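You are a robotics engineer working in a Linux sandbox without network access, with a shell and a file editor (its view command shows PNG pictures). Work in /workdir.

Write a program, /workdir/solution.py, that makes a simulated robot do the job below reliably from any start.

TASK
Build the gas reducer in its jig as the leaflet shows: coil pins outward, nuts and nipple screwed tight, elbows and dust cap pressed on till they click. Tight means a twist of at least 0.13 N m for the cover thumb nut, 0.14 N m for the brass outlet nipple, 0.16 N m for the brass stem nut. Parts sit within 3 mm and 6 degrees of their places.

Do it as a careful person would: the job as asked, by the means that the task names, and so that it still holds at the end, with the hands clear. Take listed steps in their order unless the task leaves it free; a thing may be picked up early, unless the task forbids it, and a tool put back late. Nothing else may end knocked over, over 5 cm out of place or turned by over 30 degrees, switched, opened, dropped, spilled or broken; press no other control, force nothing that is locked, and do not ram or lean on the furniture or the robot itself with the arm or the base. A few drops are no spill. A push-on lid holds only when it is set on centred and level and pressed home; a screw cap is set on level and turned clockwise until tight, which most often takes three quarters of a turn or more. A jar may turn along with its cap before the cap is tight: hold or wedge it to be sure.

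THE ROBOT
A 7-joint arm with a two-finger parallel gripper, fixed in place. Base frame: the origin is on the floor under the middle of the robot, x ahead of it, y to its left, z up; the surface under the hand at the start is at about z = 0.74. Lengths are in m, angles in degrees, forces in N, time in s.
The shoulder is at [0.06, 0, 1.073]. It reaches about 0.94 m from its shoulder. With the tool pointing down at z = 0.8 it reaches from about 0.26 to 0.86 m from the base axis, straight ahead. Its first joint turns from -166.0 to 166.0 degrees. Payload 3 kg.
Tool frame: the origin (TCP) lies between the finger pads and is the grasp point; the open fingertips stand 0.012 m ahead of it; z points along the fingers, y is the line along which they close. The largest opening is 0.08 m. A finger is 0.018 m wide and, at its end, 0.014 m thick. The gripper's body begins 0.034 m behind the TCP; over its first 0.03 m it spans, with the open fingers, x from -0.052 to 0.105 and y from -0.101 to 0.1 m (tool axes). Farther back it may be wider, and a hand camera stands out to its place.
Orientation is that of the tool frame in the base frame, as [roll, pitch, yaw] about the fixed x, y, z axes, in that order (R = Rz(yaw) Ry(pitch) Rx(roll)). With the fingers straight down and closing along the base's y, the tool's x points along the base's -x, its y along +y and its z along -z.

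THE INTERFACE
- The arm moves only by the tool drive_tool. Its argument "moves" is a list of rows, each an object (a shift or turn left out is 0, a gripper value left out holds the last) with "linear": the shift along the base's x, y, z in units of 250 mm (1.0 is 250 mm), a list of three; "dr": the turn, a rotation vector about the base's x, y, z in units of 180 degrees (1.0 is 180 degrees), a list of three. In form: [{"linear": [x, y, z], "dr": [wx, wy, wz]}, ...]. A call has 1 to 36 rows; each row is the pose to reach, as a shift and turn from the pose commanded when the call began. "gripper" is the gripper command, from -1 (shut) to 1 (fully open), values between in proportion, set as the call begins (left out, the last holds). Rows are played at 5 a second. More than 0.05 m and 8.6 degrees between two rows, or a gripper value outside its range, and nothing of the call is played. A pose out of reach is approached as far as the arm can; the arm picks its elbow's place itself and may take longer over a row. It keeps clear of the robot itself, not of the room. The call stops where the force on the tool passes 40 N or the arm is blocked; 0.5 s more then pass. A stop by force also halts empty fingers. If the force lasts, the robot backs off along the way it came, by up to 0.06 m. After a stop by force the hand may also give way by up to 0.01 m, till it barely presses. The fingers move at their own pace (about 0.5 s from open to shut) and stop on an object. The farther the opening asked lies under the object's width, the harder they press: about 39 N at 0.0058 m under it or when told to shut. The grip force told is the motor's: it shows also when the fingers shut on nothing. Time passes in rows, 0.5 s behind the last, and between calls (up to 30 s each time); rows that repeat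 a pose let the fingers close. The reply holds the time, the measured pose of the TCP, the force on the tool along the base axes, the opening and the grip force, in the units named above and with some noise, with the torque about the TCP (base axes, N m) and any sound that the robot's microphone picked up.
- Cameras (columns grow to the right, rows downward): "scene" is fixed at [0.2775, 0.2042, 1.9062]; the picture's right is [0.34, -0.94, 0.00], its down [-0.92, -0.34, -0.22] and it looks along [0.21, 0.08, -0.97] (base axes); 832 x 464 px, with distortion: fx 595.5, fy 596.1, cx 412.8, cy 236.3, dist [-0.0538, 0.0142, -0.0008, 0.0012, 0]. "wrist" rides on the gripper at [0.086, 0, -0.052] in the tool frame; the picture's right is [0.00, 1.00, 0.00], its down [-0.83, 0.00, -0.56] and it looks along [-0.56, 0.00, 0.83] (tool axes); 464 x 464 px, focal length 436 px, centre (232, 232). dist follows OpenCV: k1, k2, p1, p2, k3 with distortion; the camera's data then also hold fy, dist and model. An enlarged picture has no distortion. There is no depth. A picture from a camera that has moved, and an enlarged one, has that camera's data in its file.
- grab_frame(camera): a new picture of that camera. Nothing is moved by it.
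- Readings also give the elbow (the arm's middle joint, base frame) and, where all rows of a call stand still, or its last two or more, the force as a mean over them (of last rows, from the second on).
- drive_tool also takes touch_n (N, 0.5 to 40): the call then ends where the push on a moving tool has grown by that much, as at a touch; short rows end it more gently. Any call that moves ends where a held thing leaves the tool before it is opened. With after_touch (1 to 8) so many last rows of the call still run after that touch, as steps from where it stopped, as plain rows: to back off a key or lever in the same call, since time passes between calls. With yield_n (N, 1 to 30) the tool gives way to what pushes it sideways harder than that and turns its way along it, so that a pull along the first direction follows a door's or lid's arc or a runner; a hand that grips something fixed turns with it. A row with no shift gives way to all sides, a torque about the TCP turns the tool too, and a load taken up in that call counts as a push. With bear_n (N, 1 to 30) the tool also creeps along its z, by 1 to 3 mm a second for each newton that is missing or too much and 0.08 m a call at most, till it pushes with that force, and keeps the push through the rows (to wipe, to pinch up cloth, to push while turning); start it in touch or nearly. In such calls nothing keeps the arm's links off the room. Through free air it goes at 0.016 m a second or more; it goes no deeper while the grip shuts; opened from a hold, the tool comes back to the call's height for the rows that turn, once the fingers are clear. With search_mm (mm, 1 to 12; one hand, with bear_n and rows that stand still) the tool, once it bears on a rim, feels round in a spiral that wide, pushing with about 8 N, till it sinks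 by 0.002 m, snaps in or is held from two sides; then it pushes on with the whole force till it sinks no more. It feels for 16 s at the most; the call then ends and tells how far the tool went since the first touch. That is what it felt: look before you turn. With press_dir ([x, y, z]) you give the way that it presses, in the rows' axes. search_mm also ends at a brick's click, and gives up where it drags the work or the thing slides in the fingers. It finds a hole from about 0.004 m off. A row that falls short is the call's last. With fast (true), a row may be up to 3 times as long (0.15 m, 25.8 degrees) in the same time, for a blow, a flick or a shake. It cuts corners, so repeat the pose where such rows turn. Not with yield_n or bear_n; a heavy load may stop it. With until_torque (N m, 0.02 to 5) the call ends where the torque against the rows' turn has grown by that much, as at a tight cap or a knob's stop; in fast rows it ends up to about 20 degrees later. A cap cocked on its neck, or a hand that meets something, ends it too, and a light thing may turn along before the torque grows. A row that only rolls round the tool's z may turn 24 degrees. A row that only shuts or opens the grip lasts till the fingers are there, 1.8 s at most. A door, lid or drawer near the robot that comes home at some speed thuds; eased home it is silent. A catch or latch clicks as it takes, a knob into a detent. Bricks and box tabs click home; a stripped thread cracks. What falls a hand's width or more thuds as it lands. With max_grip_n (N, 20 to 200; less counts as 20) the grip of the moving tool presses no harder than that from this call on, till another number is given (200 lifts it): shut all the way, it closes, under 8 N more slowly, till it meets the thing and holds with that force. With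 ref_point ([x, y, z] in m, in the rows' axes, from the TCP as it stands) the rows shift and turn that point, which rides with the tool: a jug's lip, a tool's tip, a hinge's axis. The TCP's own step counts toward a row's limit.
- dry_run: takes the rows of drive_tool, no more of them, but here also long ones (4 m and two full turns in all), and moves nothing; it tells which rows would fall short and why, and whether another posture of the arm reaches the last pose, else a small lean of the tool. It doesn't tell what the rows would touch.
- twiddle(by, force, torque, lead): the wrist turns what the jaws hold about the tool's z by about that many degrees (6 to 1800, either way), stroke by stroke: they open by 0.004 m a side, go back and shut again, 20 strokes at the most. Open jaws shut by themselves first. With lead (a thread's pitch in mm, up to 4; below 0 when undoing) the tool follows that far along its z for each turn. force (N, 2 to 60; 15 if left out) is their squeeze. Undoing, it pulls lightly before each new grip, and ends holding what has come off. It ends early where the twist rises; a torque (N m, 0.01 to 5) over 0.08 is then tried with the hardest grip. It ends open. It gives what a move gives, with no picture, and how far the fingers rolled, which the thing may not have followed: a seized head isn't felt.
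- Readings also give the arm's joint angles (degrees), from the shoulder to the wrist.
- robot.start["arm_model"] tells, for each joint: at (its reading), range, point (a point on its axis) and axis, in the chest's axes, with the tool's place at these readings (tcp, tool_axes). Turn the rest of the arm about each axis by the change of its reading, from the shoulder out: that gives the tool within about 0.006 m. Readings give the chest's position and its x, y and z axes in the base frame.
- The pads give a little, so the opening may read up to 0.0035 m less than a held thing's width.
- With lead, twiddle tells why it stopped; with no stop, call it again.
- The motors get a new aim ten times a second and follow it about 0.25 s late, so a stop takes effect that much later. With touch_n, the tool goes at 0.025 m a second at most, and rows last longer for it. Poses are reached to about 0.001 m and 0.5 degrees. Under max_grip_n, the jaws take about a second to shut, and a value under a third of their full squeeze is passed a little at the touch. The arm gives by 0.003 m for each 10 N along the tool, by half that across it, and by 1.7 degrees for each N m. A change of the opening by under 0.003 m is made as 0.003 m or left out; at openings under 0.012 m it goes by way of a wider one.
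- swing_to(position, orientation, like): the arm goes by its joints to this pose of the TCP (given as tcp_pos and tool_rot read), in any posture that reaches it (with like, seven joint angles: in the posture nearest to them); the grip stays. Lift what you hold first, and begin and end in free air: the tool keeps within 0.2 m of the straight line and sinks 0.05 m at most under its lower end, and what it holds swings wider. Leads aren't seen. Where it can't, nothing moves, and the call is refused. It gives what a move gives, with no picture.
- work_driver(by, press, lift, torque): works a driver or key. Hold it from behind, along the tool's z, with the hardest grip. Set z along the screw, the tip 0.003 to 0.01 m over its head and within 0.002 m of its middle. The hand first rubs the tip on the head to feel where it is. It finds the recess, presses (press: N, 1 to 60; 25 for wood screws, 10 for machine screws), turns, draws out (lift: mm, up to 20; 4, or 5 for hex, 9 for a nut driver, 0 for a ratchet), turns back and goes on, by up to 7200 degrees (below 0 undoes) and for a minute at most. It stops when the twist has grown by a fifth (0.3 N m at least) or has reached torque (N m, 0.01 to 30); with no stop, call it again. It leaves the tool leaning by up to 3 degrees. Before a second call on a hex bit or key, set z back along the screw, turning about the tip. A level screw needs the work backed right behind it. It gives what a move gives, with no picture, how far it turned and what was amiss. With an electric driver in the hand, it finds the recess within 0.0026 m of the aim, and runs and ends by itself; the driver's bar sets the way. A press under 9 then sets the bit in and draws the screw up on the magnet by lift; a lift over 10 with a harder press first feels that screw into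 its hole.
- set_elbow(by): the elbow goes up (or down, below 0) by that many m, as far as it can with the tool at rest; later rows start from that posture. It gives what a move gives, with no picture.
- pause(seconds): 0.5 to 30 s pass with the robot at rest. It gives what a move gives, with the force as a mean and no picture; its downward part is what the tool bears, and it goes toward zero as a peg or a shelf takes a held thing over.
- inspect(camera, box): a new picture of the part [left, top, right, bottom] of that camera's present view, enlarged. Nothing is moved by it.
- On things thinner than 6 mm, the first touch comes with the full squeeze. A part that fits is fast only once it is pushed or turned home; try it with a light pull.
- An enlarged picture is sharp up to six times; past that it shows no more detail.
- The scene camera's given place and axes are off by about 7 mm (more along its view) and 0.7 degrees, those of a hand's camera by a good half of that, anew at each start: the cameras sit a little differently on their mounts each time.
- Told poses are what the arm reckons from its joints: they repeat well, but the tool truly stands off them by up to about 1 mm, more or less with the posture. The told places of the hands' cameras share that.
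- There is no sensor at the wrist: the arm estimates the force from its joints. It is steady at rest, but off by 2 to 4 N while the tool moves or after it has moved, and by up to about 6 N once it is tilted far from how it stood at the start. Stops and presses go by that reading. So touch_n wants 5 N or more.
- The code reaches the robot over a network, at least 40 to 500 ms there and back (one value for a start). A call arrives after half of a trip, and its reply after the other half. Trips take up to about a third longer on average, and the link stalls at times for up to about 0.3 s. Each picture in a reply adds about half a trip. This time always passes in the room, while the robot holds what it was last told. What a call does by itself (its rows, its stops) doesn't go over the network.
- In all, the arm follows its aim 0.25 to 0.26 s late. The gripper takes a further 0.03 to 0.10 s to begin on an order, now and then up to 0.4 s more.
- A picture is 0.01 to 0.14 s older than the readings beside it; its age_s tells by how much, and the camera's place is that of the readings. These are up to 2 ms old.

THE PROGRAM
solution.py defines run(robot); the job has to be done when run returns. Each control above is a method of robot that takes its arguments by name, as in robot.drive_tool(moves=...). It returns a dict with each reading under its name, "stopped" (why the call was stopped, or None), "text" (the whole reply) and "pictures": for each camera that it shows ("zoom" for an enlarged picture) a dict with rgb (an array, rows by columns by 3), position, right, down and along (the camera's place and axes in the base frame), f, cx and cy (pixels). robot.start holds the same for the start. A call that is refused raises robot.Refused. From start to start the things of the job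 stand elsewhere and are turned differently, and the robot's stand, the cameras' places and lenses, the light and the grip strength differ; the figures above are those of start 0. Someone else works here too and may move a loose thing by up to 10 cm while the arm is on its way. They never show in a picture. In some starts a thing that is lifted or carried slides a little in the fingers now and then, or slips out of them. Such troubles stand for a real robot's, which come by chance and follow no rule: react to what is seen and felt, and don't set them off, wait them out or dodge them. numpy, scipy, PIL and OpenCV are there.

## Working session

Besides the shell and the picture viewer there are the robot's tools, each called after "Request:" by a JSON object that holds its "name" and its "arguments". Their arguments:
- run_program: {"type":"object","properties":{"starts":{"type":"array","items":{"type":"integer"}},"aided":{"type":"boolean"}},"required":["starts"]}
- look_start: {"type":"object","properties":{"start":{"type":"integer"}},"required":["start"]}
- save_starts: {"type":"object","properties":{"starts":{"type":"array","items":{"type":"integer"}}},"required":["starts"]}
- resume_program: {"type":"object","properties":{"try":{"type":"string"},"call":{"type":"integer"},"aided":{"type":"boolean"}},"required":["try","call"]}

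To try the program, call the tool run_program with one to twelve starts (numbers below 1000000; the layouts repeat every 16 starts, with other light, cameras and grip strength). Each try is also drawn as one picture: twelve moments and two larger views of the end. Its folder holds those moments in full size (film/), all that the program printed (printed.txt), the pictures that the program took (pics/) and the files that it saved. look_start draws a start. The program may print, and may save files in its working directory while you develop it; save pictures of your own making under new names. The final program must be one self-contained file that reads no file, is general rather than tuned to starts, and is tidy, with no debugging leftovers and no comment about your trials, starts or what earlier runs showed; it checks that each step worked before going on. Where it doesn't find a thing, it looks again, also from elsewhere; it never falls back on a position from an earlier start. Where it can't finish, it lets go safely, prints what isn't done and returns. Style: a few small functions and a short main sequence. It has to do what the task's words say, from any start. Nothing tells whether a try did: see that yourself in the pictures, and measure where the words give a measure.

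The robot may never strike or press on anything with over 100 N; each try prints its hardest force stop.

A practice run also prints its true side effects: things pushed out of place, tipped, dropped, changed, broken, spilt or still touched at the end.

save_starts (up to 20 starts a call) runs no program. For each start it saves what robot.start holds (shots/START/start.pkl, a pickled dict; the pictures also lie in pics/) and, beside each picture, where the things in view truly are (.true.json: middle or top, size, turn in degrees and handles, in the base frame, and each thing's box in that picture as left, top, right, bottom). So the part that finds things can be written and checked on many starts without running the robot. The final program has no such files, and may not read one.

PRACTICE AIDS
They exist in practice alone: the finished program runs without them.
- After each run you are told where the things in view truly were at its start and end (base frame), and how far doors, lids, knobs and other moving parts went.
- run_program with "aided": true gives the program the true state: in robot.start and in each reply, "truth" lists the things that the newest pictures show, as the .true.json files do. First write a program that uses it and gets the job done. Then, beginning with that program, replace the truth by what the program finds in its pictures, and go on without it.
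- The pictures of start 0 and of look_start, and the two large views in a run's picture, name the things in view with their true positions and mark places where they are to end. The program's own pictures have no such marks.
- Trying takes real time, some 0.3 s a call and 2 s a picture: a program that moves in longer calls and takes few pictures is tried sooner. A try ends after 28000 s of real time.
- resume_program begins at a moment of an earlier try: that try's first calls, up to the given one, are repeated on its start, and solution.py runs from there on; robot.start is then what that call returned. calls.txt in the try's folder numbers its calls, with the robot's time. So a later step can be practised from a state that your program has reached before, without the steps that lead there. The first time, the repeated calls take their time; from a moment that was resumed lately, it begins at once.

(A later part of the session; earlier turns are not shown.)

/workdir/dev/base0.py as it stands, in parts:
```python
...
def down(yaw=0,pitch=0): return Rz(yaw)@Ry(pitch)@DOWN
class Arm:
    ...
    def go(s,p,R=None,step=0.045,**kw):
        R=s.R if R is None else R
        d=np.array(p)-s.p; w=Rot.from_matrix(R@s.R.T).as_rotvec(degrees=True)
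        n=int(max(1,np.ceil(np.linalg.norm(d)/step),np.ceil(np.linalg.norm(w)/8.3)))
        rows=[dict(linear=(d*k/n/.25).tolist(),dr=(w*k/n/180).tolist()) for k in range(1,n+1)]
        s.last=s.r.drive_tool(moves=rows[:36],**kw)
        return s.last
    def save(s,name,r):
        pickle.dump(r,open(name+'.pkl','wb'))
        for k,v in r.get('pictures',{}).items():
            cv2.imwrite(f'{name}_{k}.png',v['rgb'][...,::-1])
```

View /workdir/pics/leaf.png

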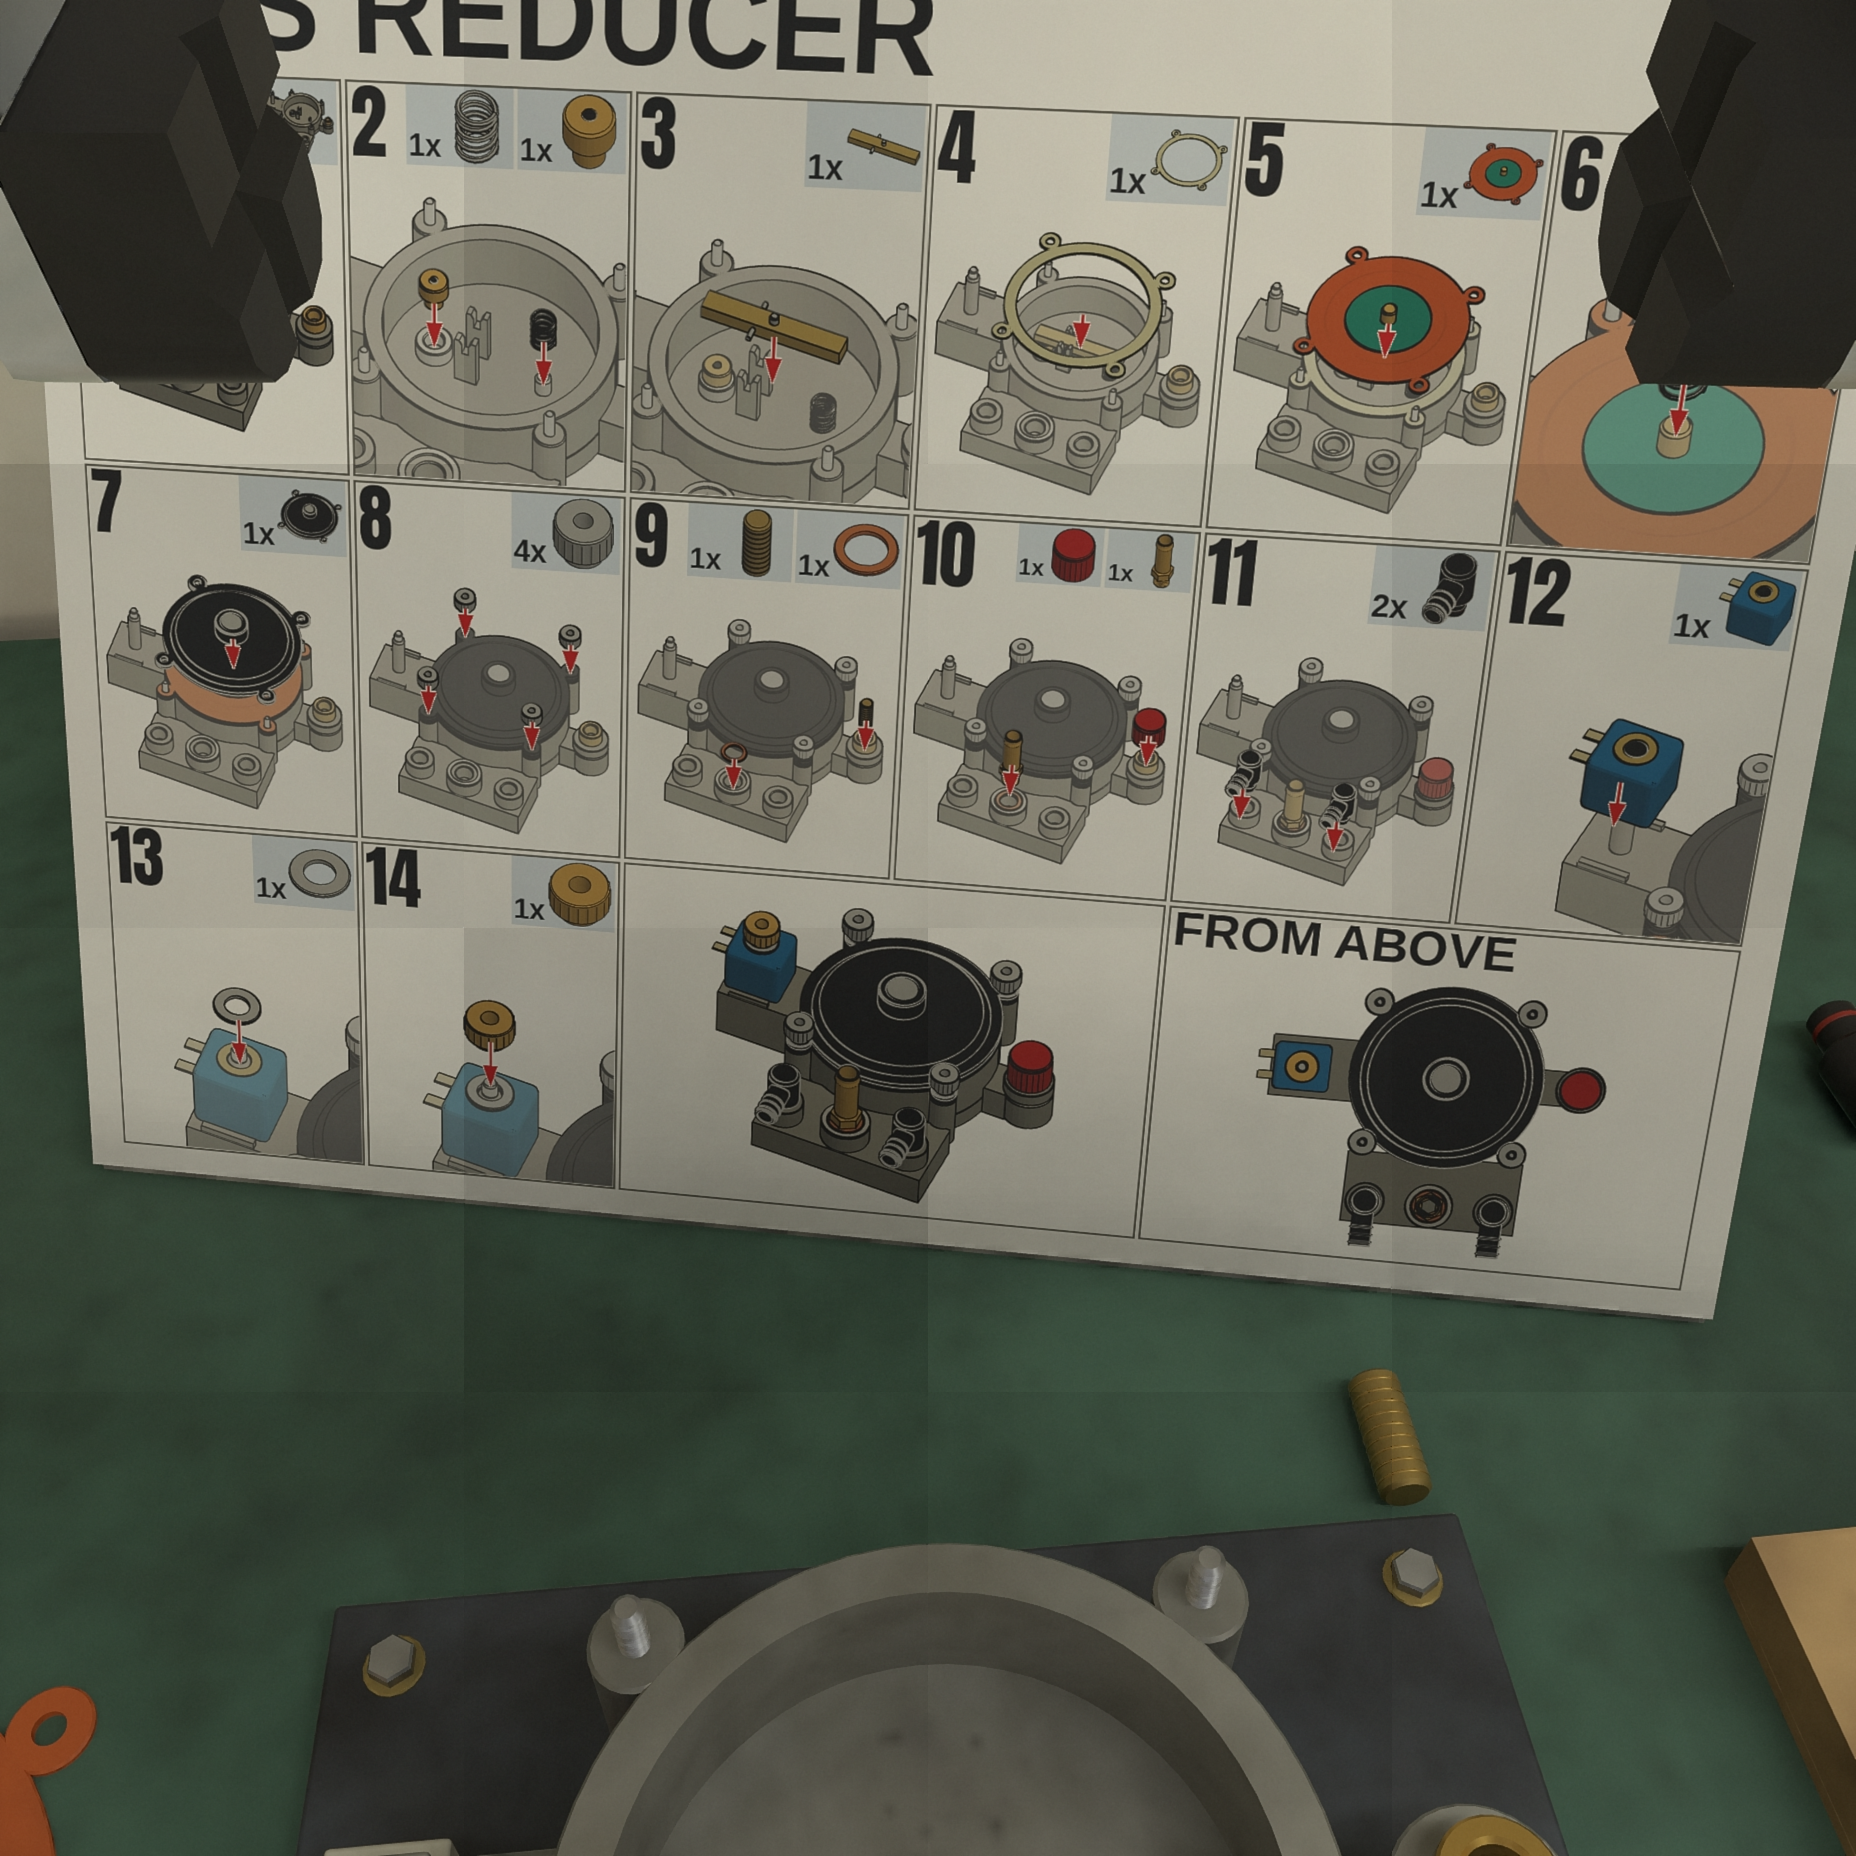

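```bash
cd /workdir; cat >> dev/base0.py <<'EOF'
CAMP=np.array([0.086,0,-0.052]); CAMA=np.array([-0.5625,0,0.8268])
def view_pose(target,yaw,pitch,dist):
    R=down(yaw,pitch)
    return np.array(target)-R@(CAMP+CAMA*dist),R
def mosaic(robot,name,n=3,box=(0,0,464,464)):
    w=(box[2]-box[0])/n; out=[]
    r=robot.grab_frame(camera='wrist')
    for j in range(n):
      for i in range(n):
        z=robot.inspect(camera='wrist',box=[box[0]+i*w,box[1]+j*w,box[0]+i*w+w,box[1]+j*w+w]); out.append(z['pictures']['zoom'])
    pickle.dump(dict(full=r,tiles=out),open(name+'.pkl','wb'))
    cv2.imwrite(name+'.png',np.vstack([np.hstack([out[j*n+i]['rgb'] for i in range(n)]) for j in range(n)])[...,::-1])
    return r
EOF
cat dev/base0.py > solution.py; cat >> solution.py <<'EOF'
import time
def run(robot):
    A=Arm(robot)
    J=[0.505,0.40,0.78]
    for k,(yaw,pitch,d) in enumerate([(45,30,0.30),(45,0,0.27),(-45,0,0.27),(135,0,0.27),(90,10,0.25),(0,10,0.25)]):
        p,R=view_pose(J,yaw,pitch,d)
        t=time.time()
        r=A.go(p,R); print(k,r['stopped'],r['tcp_pos'],p,r['tool_rot'],r['joint angles'],time.time()-t)
        robot.pause(seconds=1.0)
        r=mosaic(robot,f'j{k}',4); print(time.time()-t)
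        print([ (t['name'],t['centre'],t['size'],t['yaw'],t['tilt']) for t in r['truth']])
EOF
```

```text
(no output)
```

Request:
{"name": "run_program", "arguments": {"starts": [0], "aided": true}}

```text
start 0: the program ran to its end; ended at 31 s after 114 calls; force stops 0; side effects: none; picture: runs/004_start0/film.png
truly, at the start (base frame, m): brass valve seat middle [0.69, -0.011, 0.749], turned 5.0 degrees; narrow lever spring middle [0.505, 0.212, 0.749], turned 70.0 degrees; rocker lever middle [0.606, 0.08, 0.746], turned 161.0 degrees; lugged cover gasket middle [0.221, 0.484, 0.753], turned -35.0 degrees; main diaphragm middle [0.341, 0.606, 0.748], turned -48.0 degrees; wide cover spring middle [0.541, 0.25, 0.75], turned 120.0 degrees; domed cover middle [0.163, 0.707, 0.754], turned -62.0 degrees; copper outlet washer middle [0.637, 0.267, 0.77], turned -44.0 degrees; gauze inlet strainer middle [0.653, 0.421, 0.746], turned 135.0 degrees; blue reducer coil middle [0.455, 0.168, 0.76], turned -83.0 degrees; steel coil washer middle [0.675, 0.23, 0.77], turned -44.0 degrees; cover thumb nut middle [0.39, 0.231, 0.748], turned 50.0 degrees; cover thumb nut middle [0.76, -0.052, 0.748], turned -18.0 degrees; cover thumb nut middle [0.707, 0.059, 0.748], turned 162.0 degrees; cover thumb nut middle [0.553, 0.161, 0.748], turned 99.0 degrees; water elbow middle [0.868, 0.289, 0.75], turned -54.0 degrees
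truly, at the end (base frame, m): brass valve seat middle [0.69, -0.011, 0.749], turned 5.0 degrees; narrow lever spring middle [0.505, 0.212, 0.749], turned 70.0 degrees; rocker lever middle [0.606, 0.08, 0.746], turned 161.0 degrees; lugged cover gasket middle [0.221, 0.484, 0.753], turned -35.0 degrees; main diaphragm middle [0.341, 0.606, 0.748], turned -48.0 degrees; wide cover spring middle [0.541, 0.25, 0.75], turned 120.0 degrees; domed cover middle [0.163, 0.707, 0.754], turned -62.0 degrees; copper outlet washer middle [0.637, 0.267, 0.77], turned -44.0 degrees; gauze inlet strainer middle [0.653, 0.421, 0.746], turned 135.0 degrees; blue reducer coil middle [0.455, 0.168, 0.76], turned -83.0 degrees; steel coil washer middle [0.675, 0.23, 0.77], turned -44.0 degrees; cover thumb nut middle [0.39, 0.231, 0.748], turned 50.0 degrees; cover thumb nut middle [0.76, -0.052, 0.748], turned -18.0 degrees; cover thumb nut middle [0.707, 0.059, 0.748], turned 162.0 degrees; cover thumb nut middle [0.553, 0.161, 0.748], turned 99.0 degrees; water elbow middle [0.868, 0.289, 0.75], turned -54.0 degrees
.749], [0.014, 0.014, 0.018], 70.0, 0), ('rocker lever', [0.606, 0.08, 0.746], [0.08, 0.026, 0.012], 161.0, 0), ('lugged cover gasket', [0.221, 0.484, 0.753], [0.136, 0.136, 0.002], -35.0, 0), ('main diaphragm', [0.341, 0.606, 0.748], [0.136, 0.136, 0.016], -48.0, 0), ('wide cover spring', [0.541, 0.25, 0.75], [0.019, 0.019, 0.02], 120.0, 0), ('domed cover', [0.163, 0.707, 0.754], [0.136, 0.136, 0.028], -62.0, 0), ('copper outlet washer', [0.637, 0.267, 0.77], [0.025, 0.025, 0.002], -44.0, 0), ('gauze inlet strainer', [0.653, 0.421, 0.746], [0.012, 0.012, 0.03], 135.0, 90), ('blue reducer coil', [0.455, 0.168, 0.76], [0.036, 0.051, 0.04], -83.0, 0), ('steel coil washer',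 [0.675, 0.23, 0.77], [0.024, 0.024, 0.002], -44.0, 0), ('cover thumb nut', [0.39, 0.231, 0.748], [0.02, 0.02, 0.016], 50.0, 0), ('cover thumb nut', [0.76, -0.052, 0.748], [0.02, 0.02, 0.016], -18.0, 0), ('cover thumb nut', [0.707, 0.059, 0.748], [0.02, 0.02, 0.016], 162.0, 0), ('cover thumb nut', [0.553, 0.161, 0.748], [0.02, 0.02, 0.016], 99.0, 0), ('water elbow', [0.868, 0.289, 0.75], [0.022, 0.047, 0.042], -54.0, 90)]
5 None [0.4784, 0.3998, 0.9414] [0.47806825 0.4        0.94183529] [179.8, -9.8, -179.6] [108.1, 76.3, -92.7, 107.7, 76.4, 98.2, -0.1] 2.7561848163604736
13.320714473724365
[('brass valve seat', [0.69, -0.011, 0.749], [0.016, 0.016, 0.018], 5.0, 0), ('narrow lever spring', [0.505, 0.212, 0.749], [0.014, 0.014, 0.018], 70.0, 0), ('rocker lever', [0.606, 0.08, 0.746], [0.08, 0.026, 0.012], 161.0, 0), ('lugged cover gasket', [0.221, 0.484, 0.753], [0.136, 0.136, 0.002], -35.0, 0), ('main diaphragm', [0.341, 0.606, 0.748], [0.136, 0.136, 0.016], -48.0, 0), ('wide cover spring', [0.541, 0.25, 0.75], [0.019, 0.019, 0.02], 120.0, 0), ('domed cover', [0.163, 0.707, 0.754], [0.136, 0.136, 0.028], -62.0, 0), ('copper outlet washer', [0.637, 0.267, 0.77], [0.025, 0.025, 0.002], -44.0, 0), ('gauze inlet strainer', [0.653, 0.421, 0.746], [0.012, 0.012, 0.03], 135.0, 90), ('blue reducer coil', [0.455, 0.168, 0.76], [0.036, 0.051, 0.04], -83.0, 0), ('steel coil washer', [0.675, 0.23, 0.77], [0.024, 0.024, 0.002], -44.0, 0), ('cover thumb nut', [0.39, 0.231, 0.748], [0.02, 0.02, 0.016], 50.0, 0), ('cover thumb nut', [0.76, -0.052, 0.748], [0.02, 0.02, 0.016], -18.0, 0), ('cover thumb nut', [0.707, 0.059, 0.748], [0.02, 0.02, 0.016], 162.0, 0), ('cover thumb nut', [0.553, 0.161, 0.748], [0.02, 0.02, 0.016], 99.0, 0), ('water elbow', [0.868, 0.289, 0.75], [0.022, 0.047,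 0.042], -54.0, 90)]
```

```bash
cd /workdir; cat runs/004_start0/printed.txt | cut -c1-1500
```

```text
0 None [0.5239, 0.4192, 0.9919] [0.52363679 0.41863679 0.99115062] [179.7, -30.0, -134.7] [50.6, 39.6, -12.0, 70.5, 5.0, 100.5, -6.3] 2.108022689819336
11.733124732971191
[('brass valve seat', [0.69, -0.011, 0.749], [0.016, 0.016, 0.018], 5.0, 0), ('narrow lever spring', [0.505, 0.212, 0.749], [0.014, 0.014, 0.018], 70.0, 0), ('rocker lever', [0.606, 0.08, 0.746], [0.08, 0.026, 0.012], 161.0, 0), ('lugged cover gasket', [0.221, 0.484, 0.753], [0.136, 0.136, 0.002], -35.0, 0), ('main diaphragm', [0.341, 0.606, 0.748], [0.136, 0.136, 0.016], -48.0, 0), ('wide cover spring', [0.541, 0.25, 0.75], [0.019, 0.019, 0.02], 120.0, 0), ('domed cover', [0.163, 0.707, 0.754], [0.136, 0.136, 0.028], -62.0, 0), ('copper outlet washer', [0.637, 0.267, 0.77], [0.025, 0.025, 0.002], -44.0, 0), ('gauze inlet strainer', [0.653, 0.421, 0.746], [0.012, 0.012, 0.03], 135.0, 90), ('blue reducer coil', [0.455, 0.168, 0.76], [0.036, 0.051, 0.04], -83.0, 0), ('steel coil washer', [0.675, 0.23, 0.77], [0.024, 0.024, 0.002], -44.0, 0), ('cover thumb nut', [0.39, 0.231, 0.748], [0.02, 0.02, 0.016], 50.0, 0), ('cover thumb nut', [0.76, -0.052, 0.748], [0.02, 0.02, 0.016], -18.0, 0), ('cover thumb nut', [0.707, 0.059, 0.748], [0.02, 0.02, 0.016], 162.0, 0), ('cover thumb nut', [0.553, 0.161, 0.748], [0.02, 0.02, 0.016], 99.0, 0), ('water elbow', [0.868, 0.289, 0.75], [0.022, 0.047, 0.042], -54.0, 90)]
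1 None [0.458, 0.3532, 0.9508] [0.45841934 0.35341934 0.951236  ] [-180.0, -0.1, -135.3] [54.5, 6.8, -13.0, 129.4, 2.2, 44.0, -4.6] 1.1270017623901367
11.614466667175293
[('brass valve seat', [0.69, -0.011, 0.749], [0.016, 0.016, 0.018], 5.0, 0), ('narrow lever spring', [0.505, 0.212, 0.749], [0.014, 0.014, 0.018], 70.0, 0), ('rocker lever', [0.606, 0.08, 0.746], [0.08, 0.026, 0.012], 161.0, 0), ('lugged cover gasket', [0.221, 0.484, 0.753], [0.136, 0.136, 0.002], -35.0, 0), ('main diaphragm', [0.341, 0.606, 0.748], [0.136, 0.136, 0.016], -48.0, 0), ('wide cover spring', [0.541, 0.25, 0.75], [0.019, 0.019, 0.02], 120.0, 0), ('domed cover', [0.163, 0.707, 0.754], [0.136, 0.136, 0.028], -62.0, 0), ('copper outlet washer', [0.637, 0.267, 0.77], [0.025, 0.025, 0.002], -44.0, 0), ('gauze inlet strainer', [0.653, 0.421, 0.746], [0.012, 0.012, 0.03], 135.0, 90), ('blue reducer coil', [0.455, 0.168, 0.76], [0.036, 0.051, 0.04], -83.0, 0), ('steel coil washer', [0.675, 0.23, 0.77], [0.024, 0.024, 0.002], -44.0, 0), ('cover thumb nut', [0.39, 0.231, 0.748], [0.02, 0.02, 0.016], 50.0, 0), ('cover thumb nut', [0.76, -0.052, 0.748], [0.02, 0.02, 0.016], -18.0, 0), ('cover thumb nut', [0.707, 0.059, 0.748], [0.02, 0.02, 0.016], 162.0, 0), ('cover thumb nut', [0.553, 0.161, 0.748], [0.02, 0.02, 0.016], 99.0, 0), ('water elbow', [0.868, 0.289, 0.75], [0.022, 0.047, 0.042], -54.0, 90)]
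2 None [0.4587, 0.4461, 0.951] [0.45841934 0.44658066 0.951236  ] [-179.7, 0.0, 134.8] [66.4, 17.6, -19.2, 114.9, 7.6, 49.0, 88.3] 2.5219807624816895
12.685187101364136
[('brass valve seat', [0.69, -0.011, 0.749], [0.016, 0.016, 0.018], 5.0, 0), ('narrow lever spring', [0.505, 0.212, 0.749], [0.014, 0.014, 0.018], 70.0, 0), ('rocker lever', [0.606, 0.08, 0.746], [0.08, 0.026, 0.012], 161.0, 0), ('lugged cover gasket', [0.221, 0.484, 0.753], [0.136, 0.136, 0.002], -35.0, 0), ('main diaphragm', [0.341, 0.606, 0.748], [0.136, 0.136, 0.016], -48.0, 0), ('wide cover spring', [0.541, 0.25, 0.75], [0.019, 0.019, 0.02], 120.0, 0), ('domed cover', [0.163, 0.707, 0.754], [0.136, 0.136, 0.028], -62.0, 0), ('copper outlet washer', [0.637, 0.267, 0.77], [0.025, 0.025, 0.002], -44.0, 0), ('gauze inlet strainer', [0.653, 0.421, 0.746], [0.012, 0.012, 0.03], 135.0, 90), ('blue reducer coil', [0.455, 0.168, 0.76], [0.036, 0.051, 0.04], -83.0, 0), ('steel coil washer', [0.675, 0.23, 0.77], [0.024, 0.024, 0.002], -44.0, 0), ('cover thumb nut', [0.39, 0.231, 0.748], [0.02, 0.02, 0.016], 50.0, 0), ('cover thumb nut', [0.76, -0.052, 0.748], [0.02, 0.02, 0.016], -18.0, 0), ('cover thumb nut', [0.707, 0.059, 0.748], [0.02, 0.02, 0.016], 162.0, 0), ('cover thumb nut', [0.553, 0.161, 0.748], [0.02, 0.02, 0.016], 99.0, 0), ('water elbow', [0.868, 0.289, 0.75], [0.022, 0.047, 0.042], -54.0, 90)]
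3 None [0.4964, 0.4073, 0.9515] [0.55158066 0.35341934 0.951236  ] [-179.7, 0.0, 61.1] [108.3, 94.8, -103.3, 109.0, 90.4, 104.4, 118.8] 4.010035991668701
14.888315200805664
[('brass valve seat', [0.69, -0.011, 0.749], [0.016, 0.016, 0.018], 5.0, 0), ('narrow lever spring', [0.505, 0.212, 0.749], [0.014, 0.014, 0.018], 70.0, 0), ('rocker lever', [0.606, 0.08, 0.746], [0.08, 0.026, 0.012], 161.0, 0), ('lugged cover gasket', [0.221, 0.484, 0.753], [0.136, 0.136, 0.002], -35.0, 0), ('main diaphragm', [0.341, 0.606, 0.748], [0.136, 0.136, 0.016], -48.0, 0), ('wide cover spring', [0.541, 0.25, 0.75], [0.019, 0.019, 0.02], 120.0, 0), ('domed cover', [0.163, 0.707, 0.754], [0.136, 0.136, 0.028], -62.0, 0), ('copper outlet washer', [0.637, 0.267, 0.77], [0.025, 0.025, 0.002], -44.0, 0), ('gauze inlet strainer', [0.653, 0.421, 0.746], [0.012, 0.012, 0.03], 135.0, 90), ('blue reducer coil', [0.455, 0.168, 0.76], [0.036, 0.051, 0.04], -83.0, 0), ('steel coil washer', [0.675, 0.23, 0.77], [0.024, 0.024, 0.002], -44.0, 0), ('cover thumb nut', [0.39, 0.231, 0.748], [0.02, 0.02, 0.016], 50.0, 0), ('cover thumb nut', [0.76, -0.052, 0.748], [0.02, 0.02, 0.016], -18.0, 0), ('cover thumb nut', [0.707, 0.059, 0.748], [0.02, 0.02, 0.016], 162.0, 0), ('cover thumb nut', [0.553, 0.161, 0.748], [0.02, 0.02, 0.016], 99.0, 0), ('water elbow', [0.868, 0.289, 0.75], [0.022, 0.047, 0.042], -54.0, 90)]
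4 None [0.4967, 0.4069, 0.9513] [0.505      0.37306825 0.94183529] [-179.7, 0.1, 61.0] [108.2, 94.8, -103.3, 109.0, 90.3, 104.4, 118.8] 1.2319083213806152
11.525577306747437
[('brass valve seat', [0.69, -0.011, 0.749], [0.016, 0.016, 0.018], 5.0, 0), ('narrow lever spring', [0.505, 0.212, 0.749], [0.014, 0.014, 0.018], 70.0, 0), ('rocker lever', [0.606, 0.08, 0.746], [0.08, 0.026, 0.012], 161.0, 0), ('lugged cover gasket', [0.221, 0.484, 0.753], [0.136, 0.136, 0.002], -35.0, 0), ('main diaphragm', [0.341, 0.606, 0.748], [0.136, 0.136, 0.016], -48.0, 0), ('wide cover spring', [0.541, 0.25, 0.75], [0.019, 0.019, 0.02], 120.0, 0), ('domed cover', [0.163, 0.707, 0.754], [0.136, 0.136, 0.028], -62.0, 0), ('copper outlet washer', [0.637, 0.267, 0.77], [0.025, 0.025, 0.002], -44.0, 0), ('gauze inlet strainer', [0.653, 0.421, 0.746], [0.012, 0.012, 0.03], 135.0, 90), ('blue reducer coil', [0.455, 0.168, 0.76], [0.036, 0.051, 0.04], -83.0, 0), ('steel coil washer', [0.675, 0.23, 0.77], [0.024, 0.024, 0.002], -44.0, 0), ('cover thumb nut', [0.39, 0.231, 0.748], [0.02, 0.02, 0.016], 50.0, 0), ('cover thumb nut', [0.76, -0.052, 0.748], [0.02, 0.02, 0.016], -18.0, 0), ('cover thumb nut', [0.707, 0.059, 0.748], [0.02, 0.02, 0.016], 162.0, 0), ('cover thumb nut', [0.553, 0.161, 0.748], [0.02, 0.02, 0.016], 99.0, 0), ('water elbow', [0.868, 0.289, 0.75], [0.022, 0.047, 0.042], -54.0, 90)]
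5 None [0.4784, 0.3998, 0.9414] [0.47806825 0.4        0.94183529] [179.8, -9.8, -179.6] [108.1, 76.3, -92.7, 107.7, 76.4, 98.2, -0.1] 2.7561848163604736
13.320714473724365
[('brass valve seat', [0.69, -0.011, 0.749], [0.016, 0.016, 0.018], 5.0, 0), ('narrow lever spring', [0.505, 0.212, 0.749], [0.014, 0.014, 0.018], 70.0, 0), ('rocker lever', [0.606, 0.08, 0.746], [0.08, 0.026, 0.012], 161.0, 0), ('lugged cover gasket', [0.221, 0.484, 0.753], [0.136, 0.136, 0.002], -35.0, 0), ('main diaphragm', [0.341, 0.606, 0.748], [0.136, 0.136, 0.016], -48.0, 0), ('wide cover spring', [0.541, 0.25, 0.75], [0.019, 0.019, 0.02], 120.0, 0), ('domed cover', [0.163, 0.707, 0.754], [0.136, 0.136, 0.028], -62.0, 0), ('copper outlet washer', [0.637, 0.267, 0.77], [0.025, 0.025, 0.002], -44.0, 0), ('gauze inlet strainer', [0.653, 0.421, 0.746], [0.012, 0.012, 0.03], 135.0, 90), ('blue reducer coil', [0.455, 0.168, 0.76], [0.036, 0.051, 0.04], -83.0, 0), ('steel coil washer', [0.675, 0.23, 0.77], [0.024, 0.024, 0.002], -44.0, 0), ('cover thumb nut', [0.39, 0.231, 0.748], [0.02, 0.02, 0.016], 50.0, 0), ('cover thumb nut', [0.76, -0.052, 0.748], [0.02, 0.02, 0.016], -18.0, 0), ('cover thumb nut', [0.707, 0.059, 0.748], [0.02, 0.02, 0.016], 162.0, 0), ('cover thumb nut', [0.553, 0.161, 0.748], [0.02, 0.02, 0.016], 99.0, 0), ('water elbow', [0.868, 0.289, 0.75], [0.022, 0.047, 0.042], -54.0, 90)]
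```

View /workdir/runs/004_start0/j0.png

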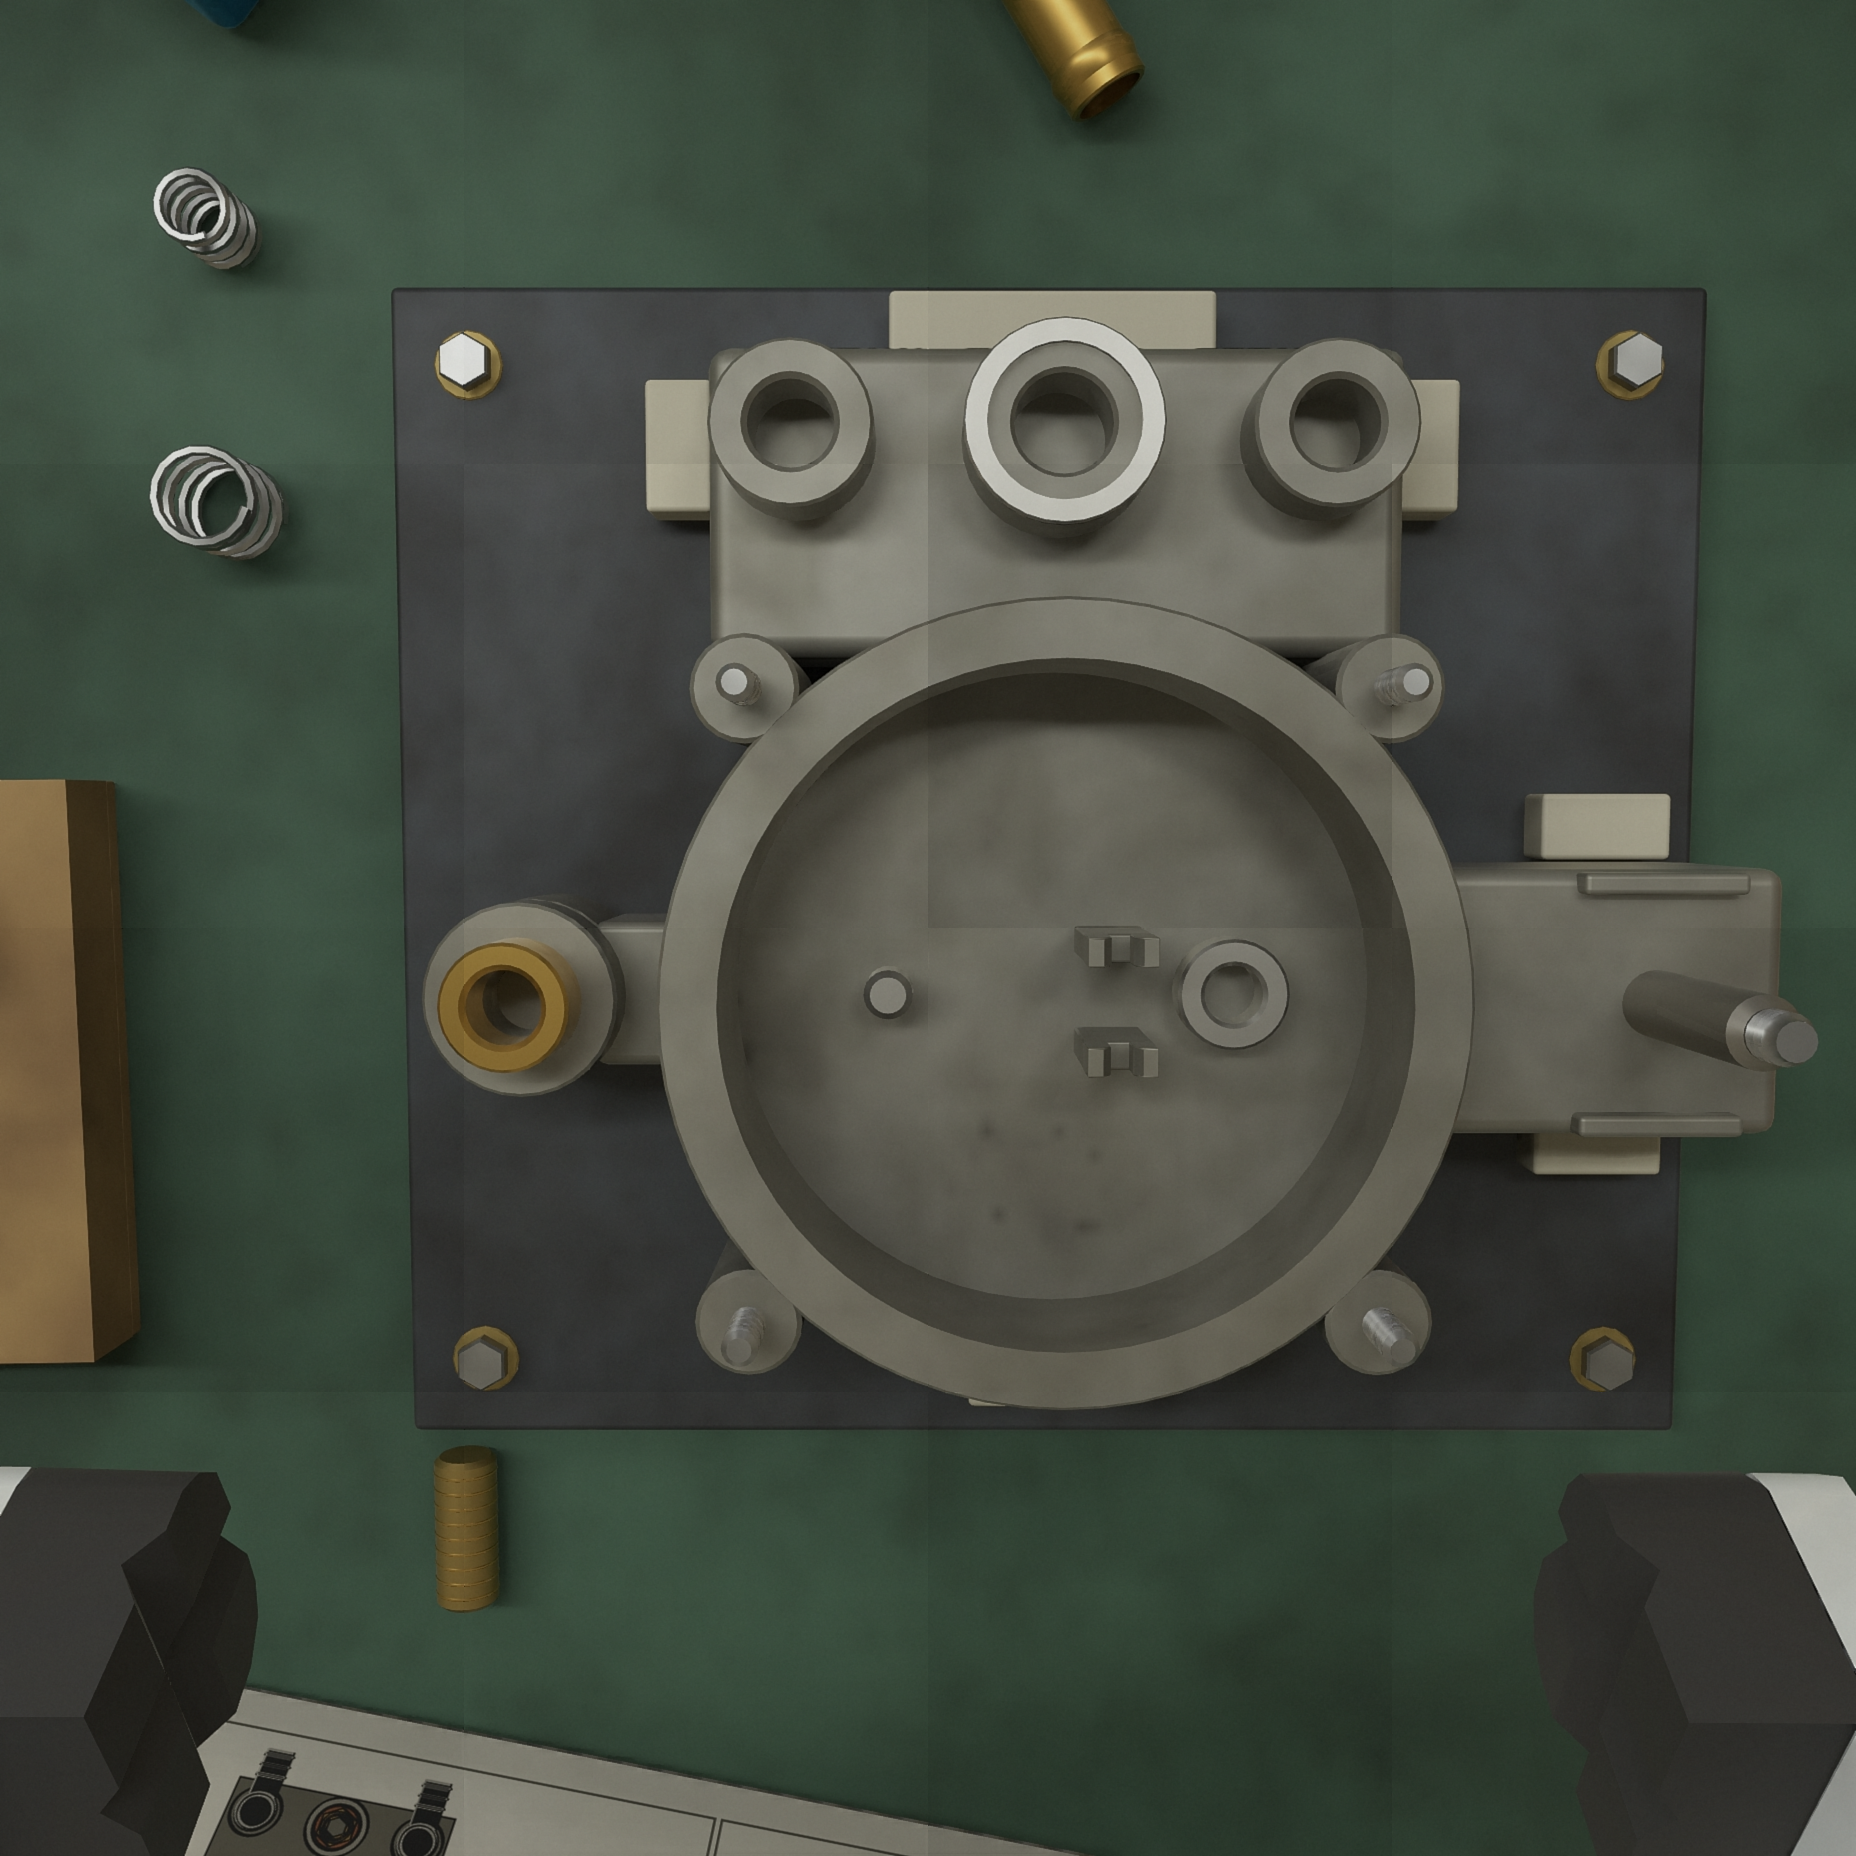

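View /workdir/runs/004_start0/j1.png

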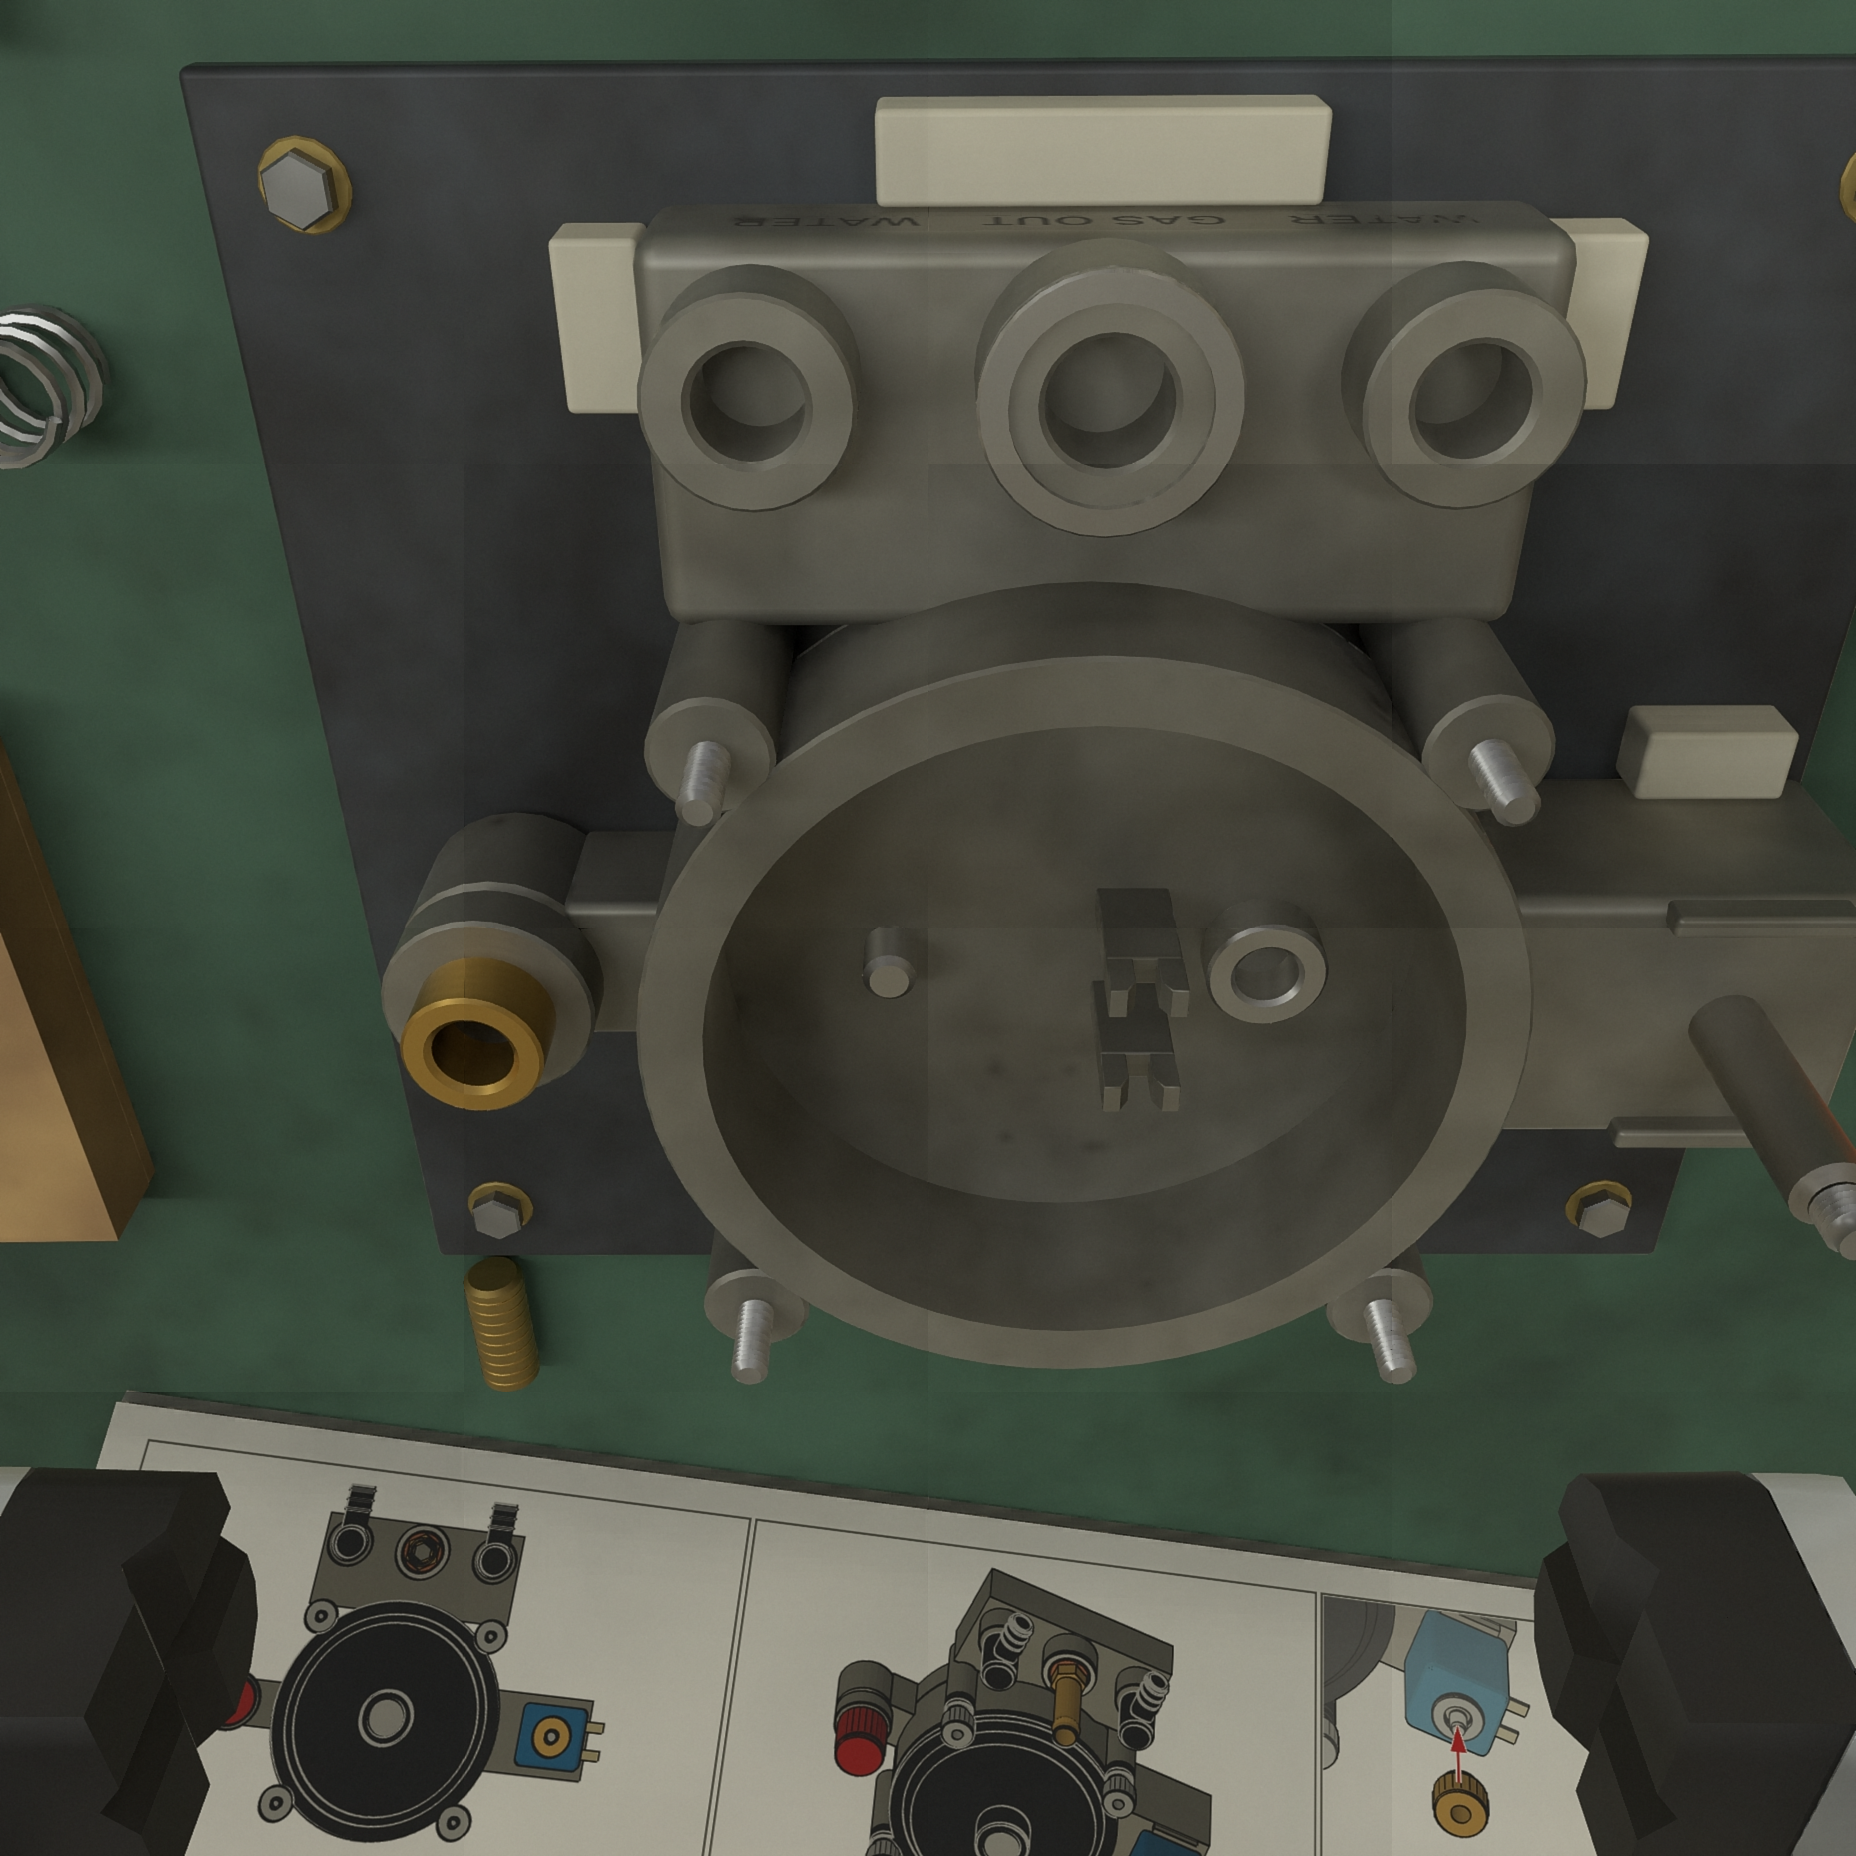

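```bash
cd /workdir; cat >> dev/base0.py <<'EOF'
def ray(c,u,v):
    x,y=(u-c['cx'])/c['f'],(v-c['cy'])/c.get('fy',c['f'])
    if 'dist' in c:
        x,y=cv2.undistortPoints(np.array([[[x,y]]],float),np.eye(3),np.array(c['dist'],float)).ravel()
    return np.array(c['along'])+x*np.array(c['right'])+y*np.array(c['down'])
def on_plane(c,u,v,z):
    d=ray(c,u,v); p=np.array(c['position']); return p+d*(z-p[2])/d[2]
def proj(c,P):
    d=np.array(P)-c['position']; z=d@c['along']
    return np.stack([c['cx']+c['f']*(d@c['right'])/z,c['cy']+c['f']*(d@c['down'])/z],-1)
def zoom_at(robot,cam,P,half):
    u,v=proj(cam,P); h=half*cam['f']/((np.array(P)-cam['position'])@cam['along'])
    h=min(h,231); u=np.clip(u,h,464-h); v=np.clip(v,h,464-h)
    return robot.inspect(camera='wrist',box=[float(u-h),float(v-h),float(u+h),float(v+h)])
EOF
cat dev/base0.py > solution.py; cat >> solution.py <<'EOF'
def run(robot):
    A=Arm(robot); sc=robot.start['pictures']['scene']
    T=dict(nipple=(on_plane(sc,391,307,.75),.04),nut=([.39,.231,.748],.018),coil=([.455,.168,.76],.04),cap=(on_plane(sc,498,274,.755),.022),nspring=([.505,.212,.749],.018),wspring=([.541,.25,.75],.018),
      lever=([.606,.08,.746],.048),seat=([.69,-.011,.749],.018),swasher=([.675,.23,.77],.022),cwasher=([.637,.267,.77],.022),block=(on_plane(sc,477,155,.76),.11),snut=(on_plane(sc,543,89,.75),.024),
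      elbow=([.868,.289,.75],.035),elbow2=([.844,.366,.75],.035),strainer=([.653,.421,.746],.022),dia=([.341,.606,.748],.085),cover=([.163,.707,.754],.085),gasket=([.221,.484,.753],.085))
    for name,(P,h) in T.items():
        az=np.degrees(np.arctan2(P[1],P[0])); rr=np.hypot(P[0],P[1])
        for k,(yaw,pitch) in enumerate([(az,28 if rr<.75 else 0),(az+(70 if name not in('strainer',) else 0),-22)]):
            d=0.2 if h<.05 else .27
            p,R=view_pose(P,yaw,pitch,d)
            p=p-R@CAMA*max(0,(0.89-p[2]))*1.6
            r=A.go(p,R)
            robot.pause(seconds=0.6)
            r=robot.grab_frame(camera='wrist')
            z=zoom_at(robot,r['pictures']['wrist'],P,h); A.save(f'{name}{k}',z)
            print(name,k,r['stopped'],np.round(np.array(A.p)-p,3),[ (t['name'],t['centre'],t['size'],t['yaw'],t['tilt']) for t in z['truth'] if np.linalg.norm(np.array(t['centre'])-P)<.02] if k==0 else '')
EOF
```

```text
(no output)
```

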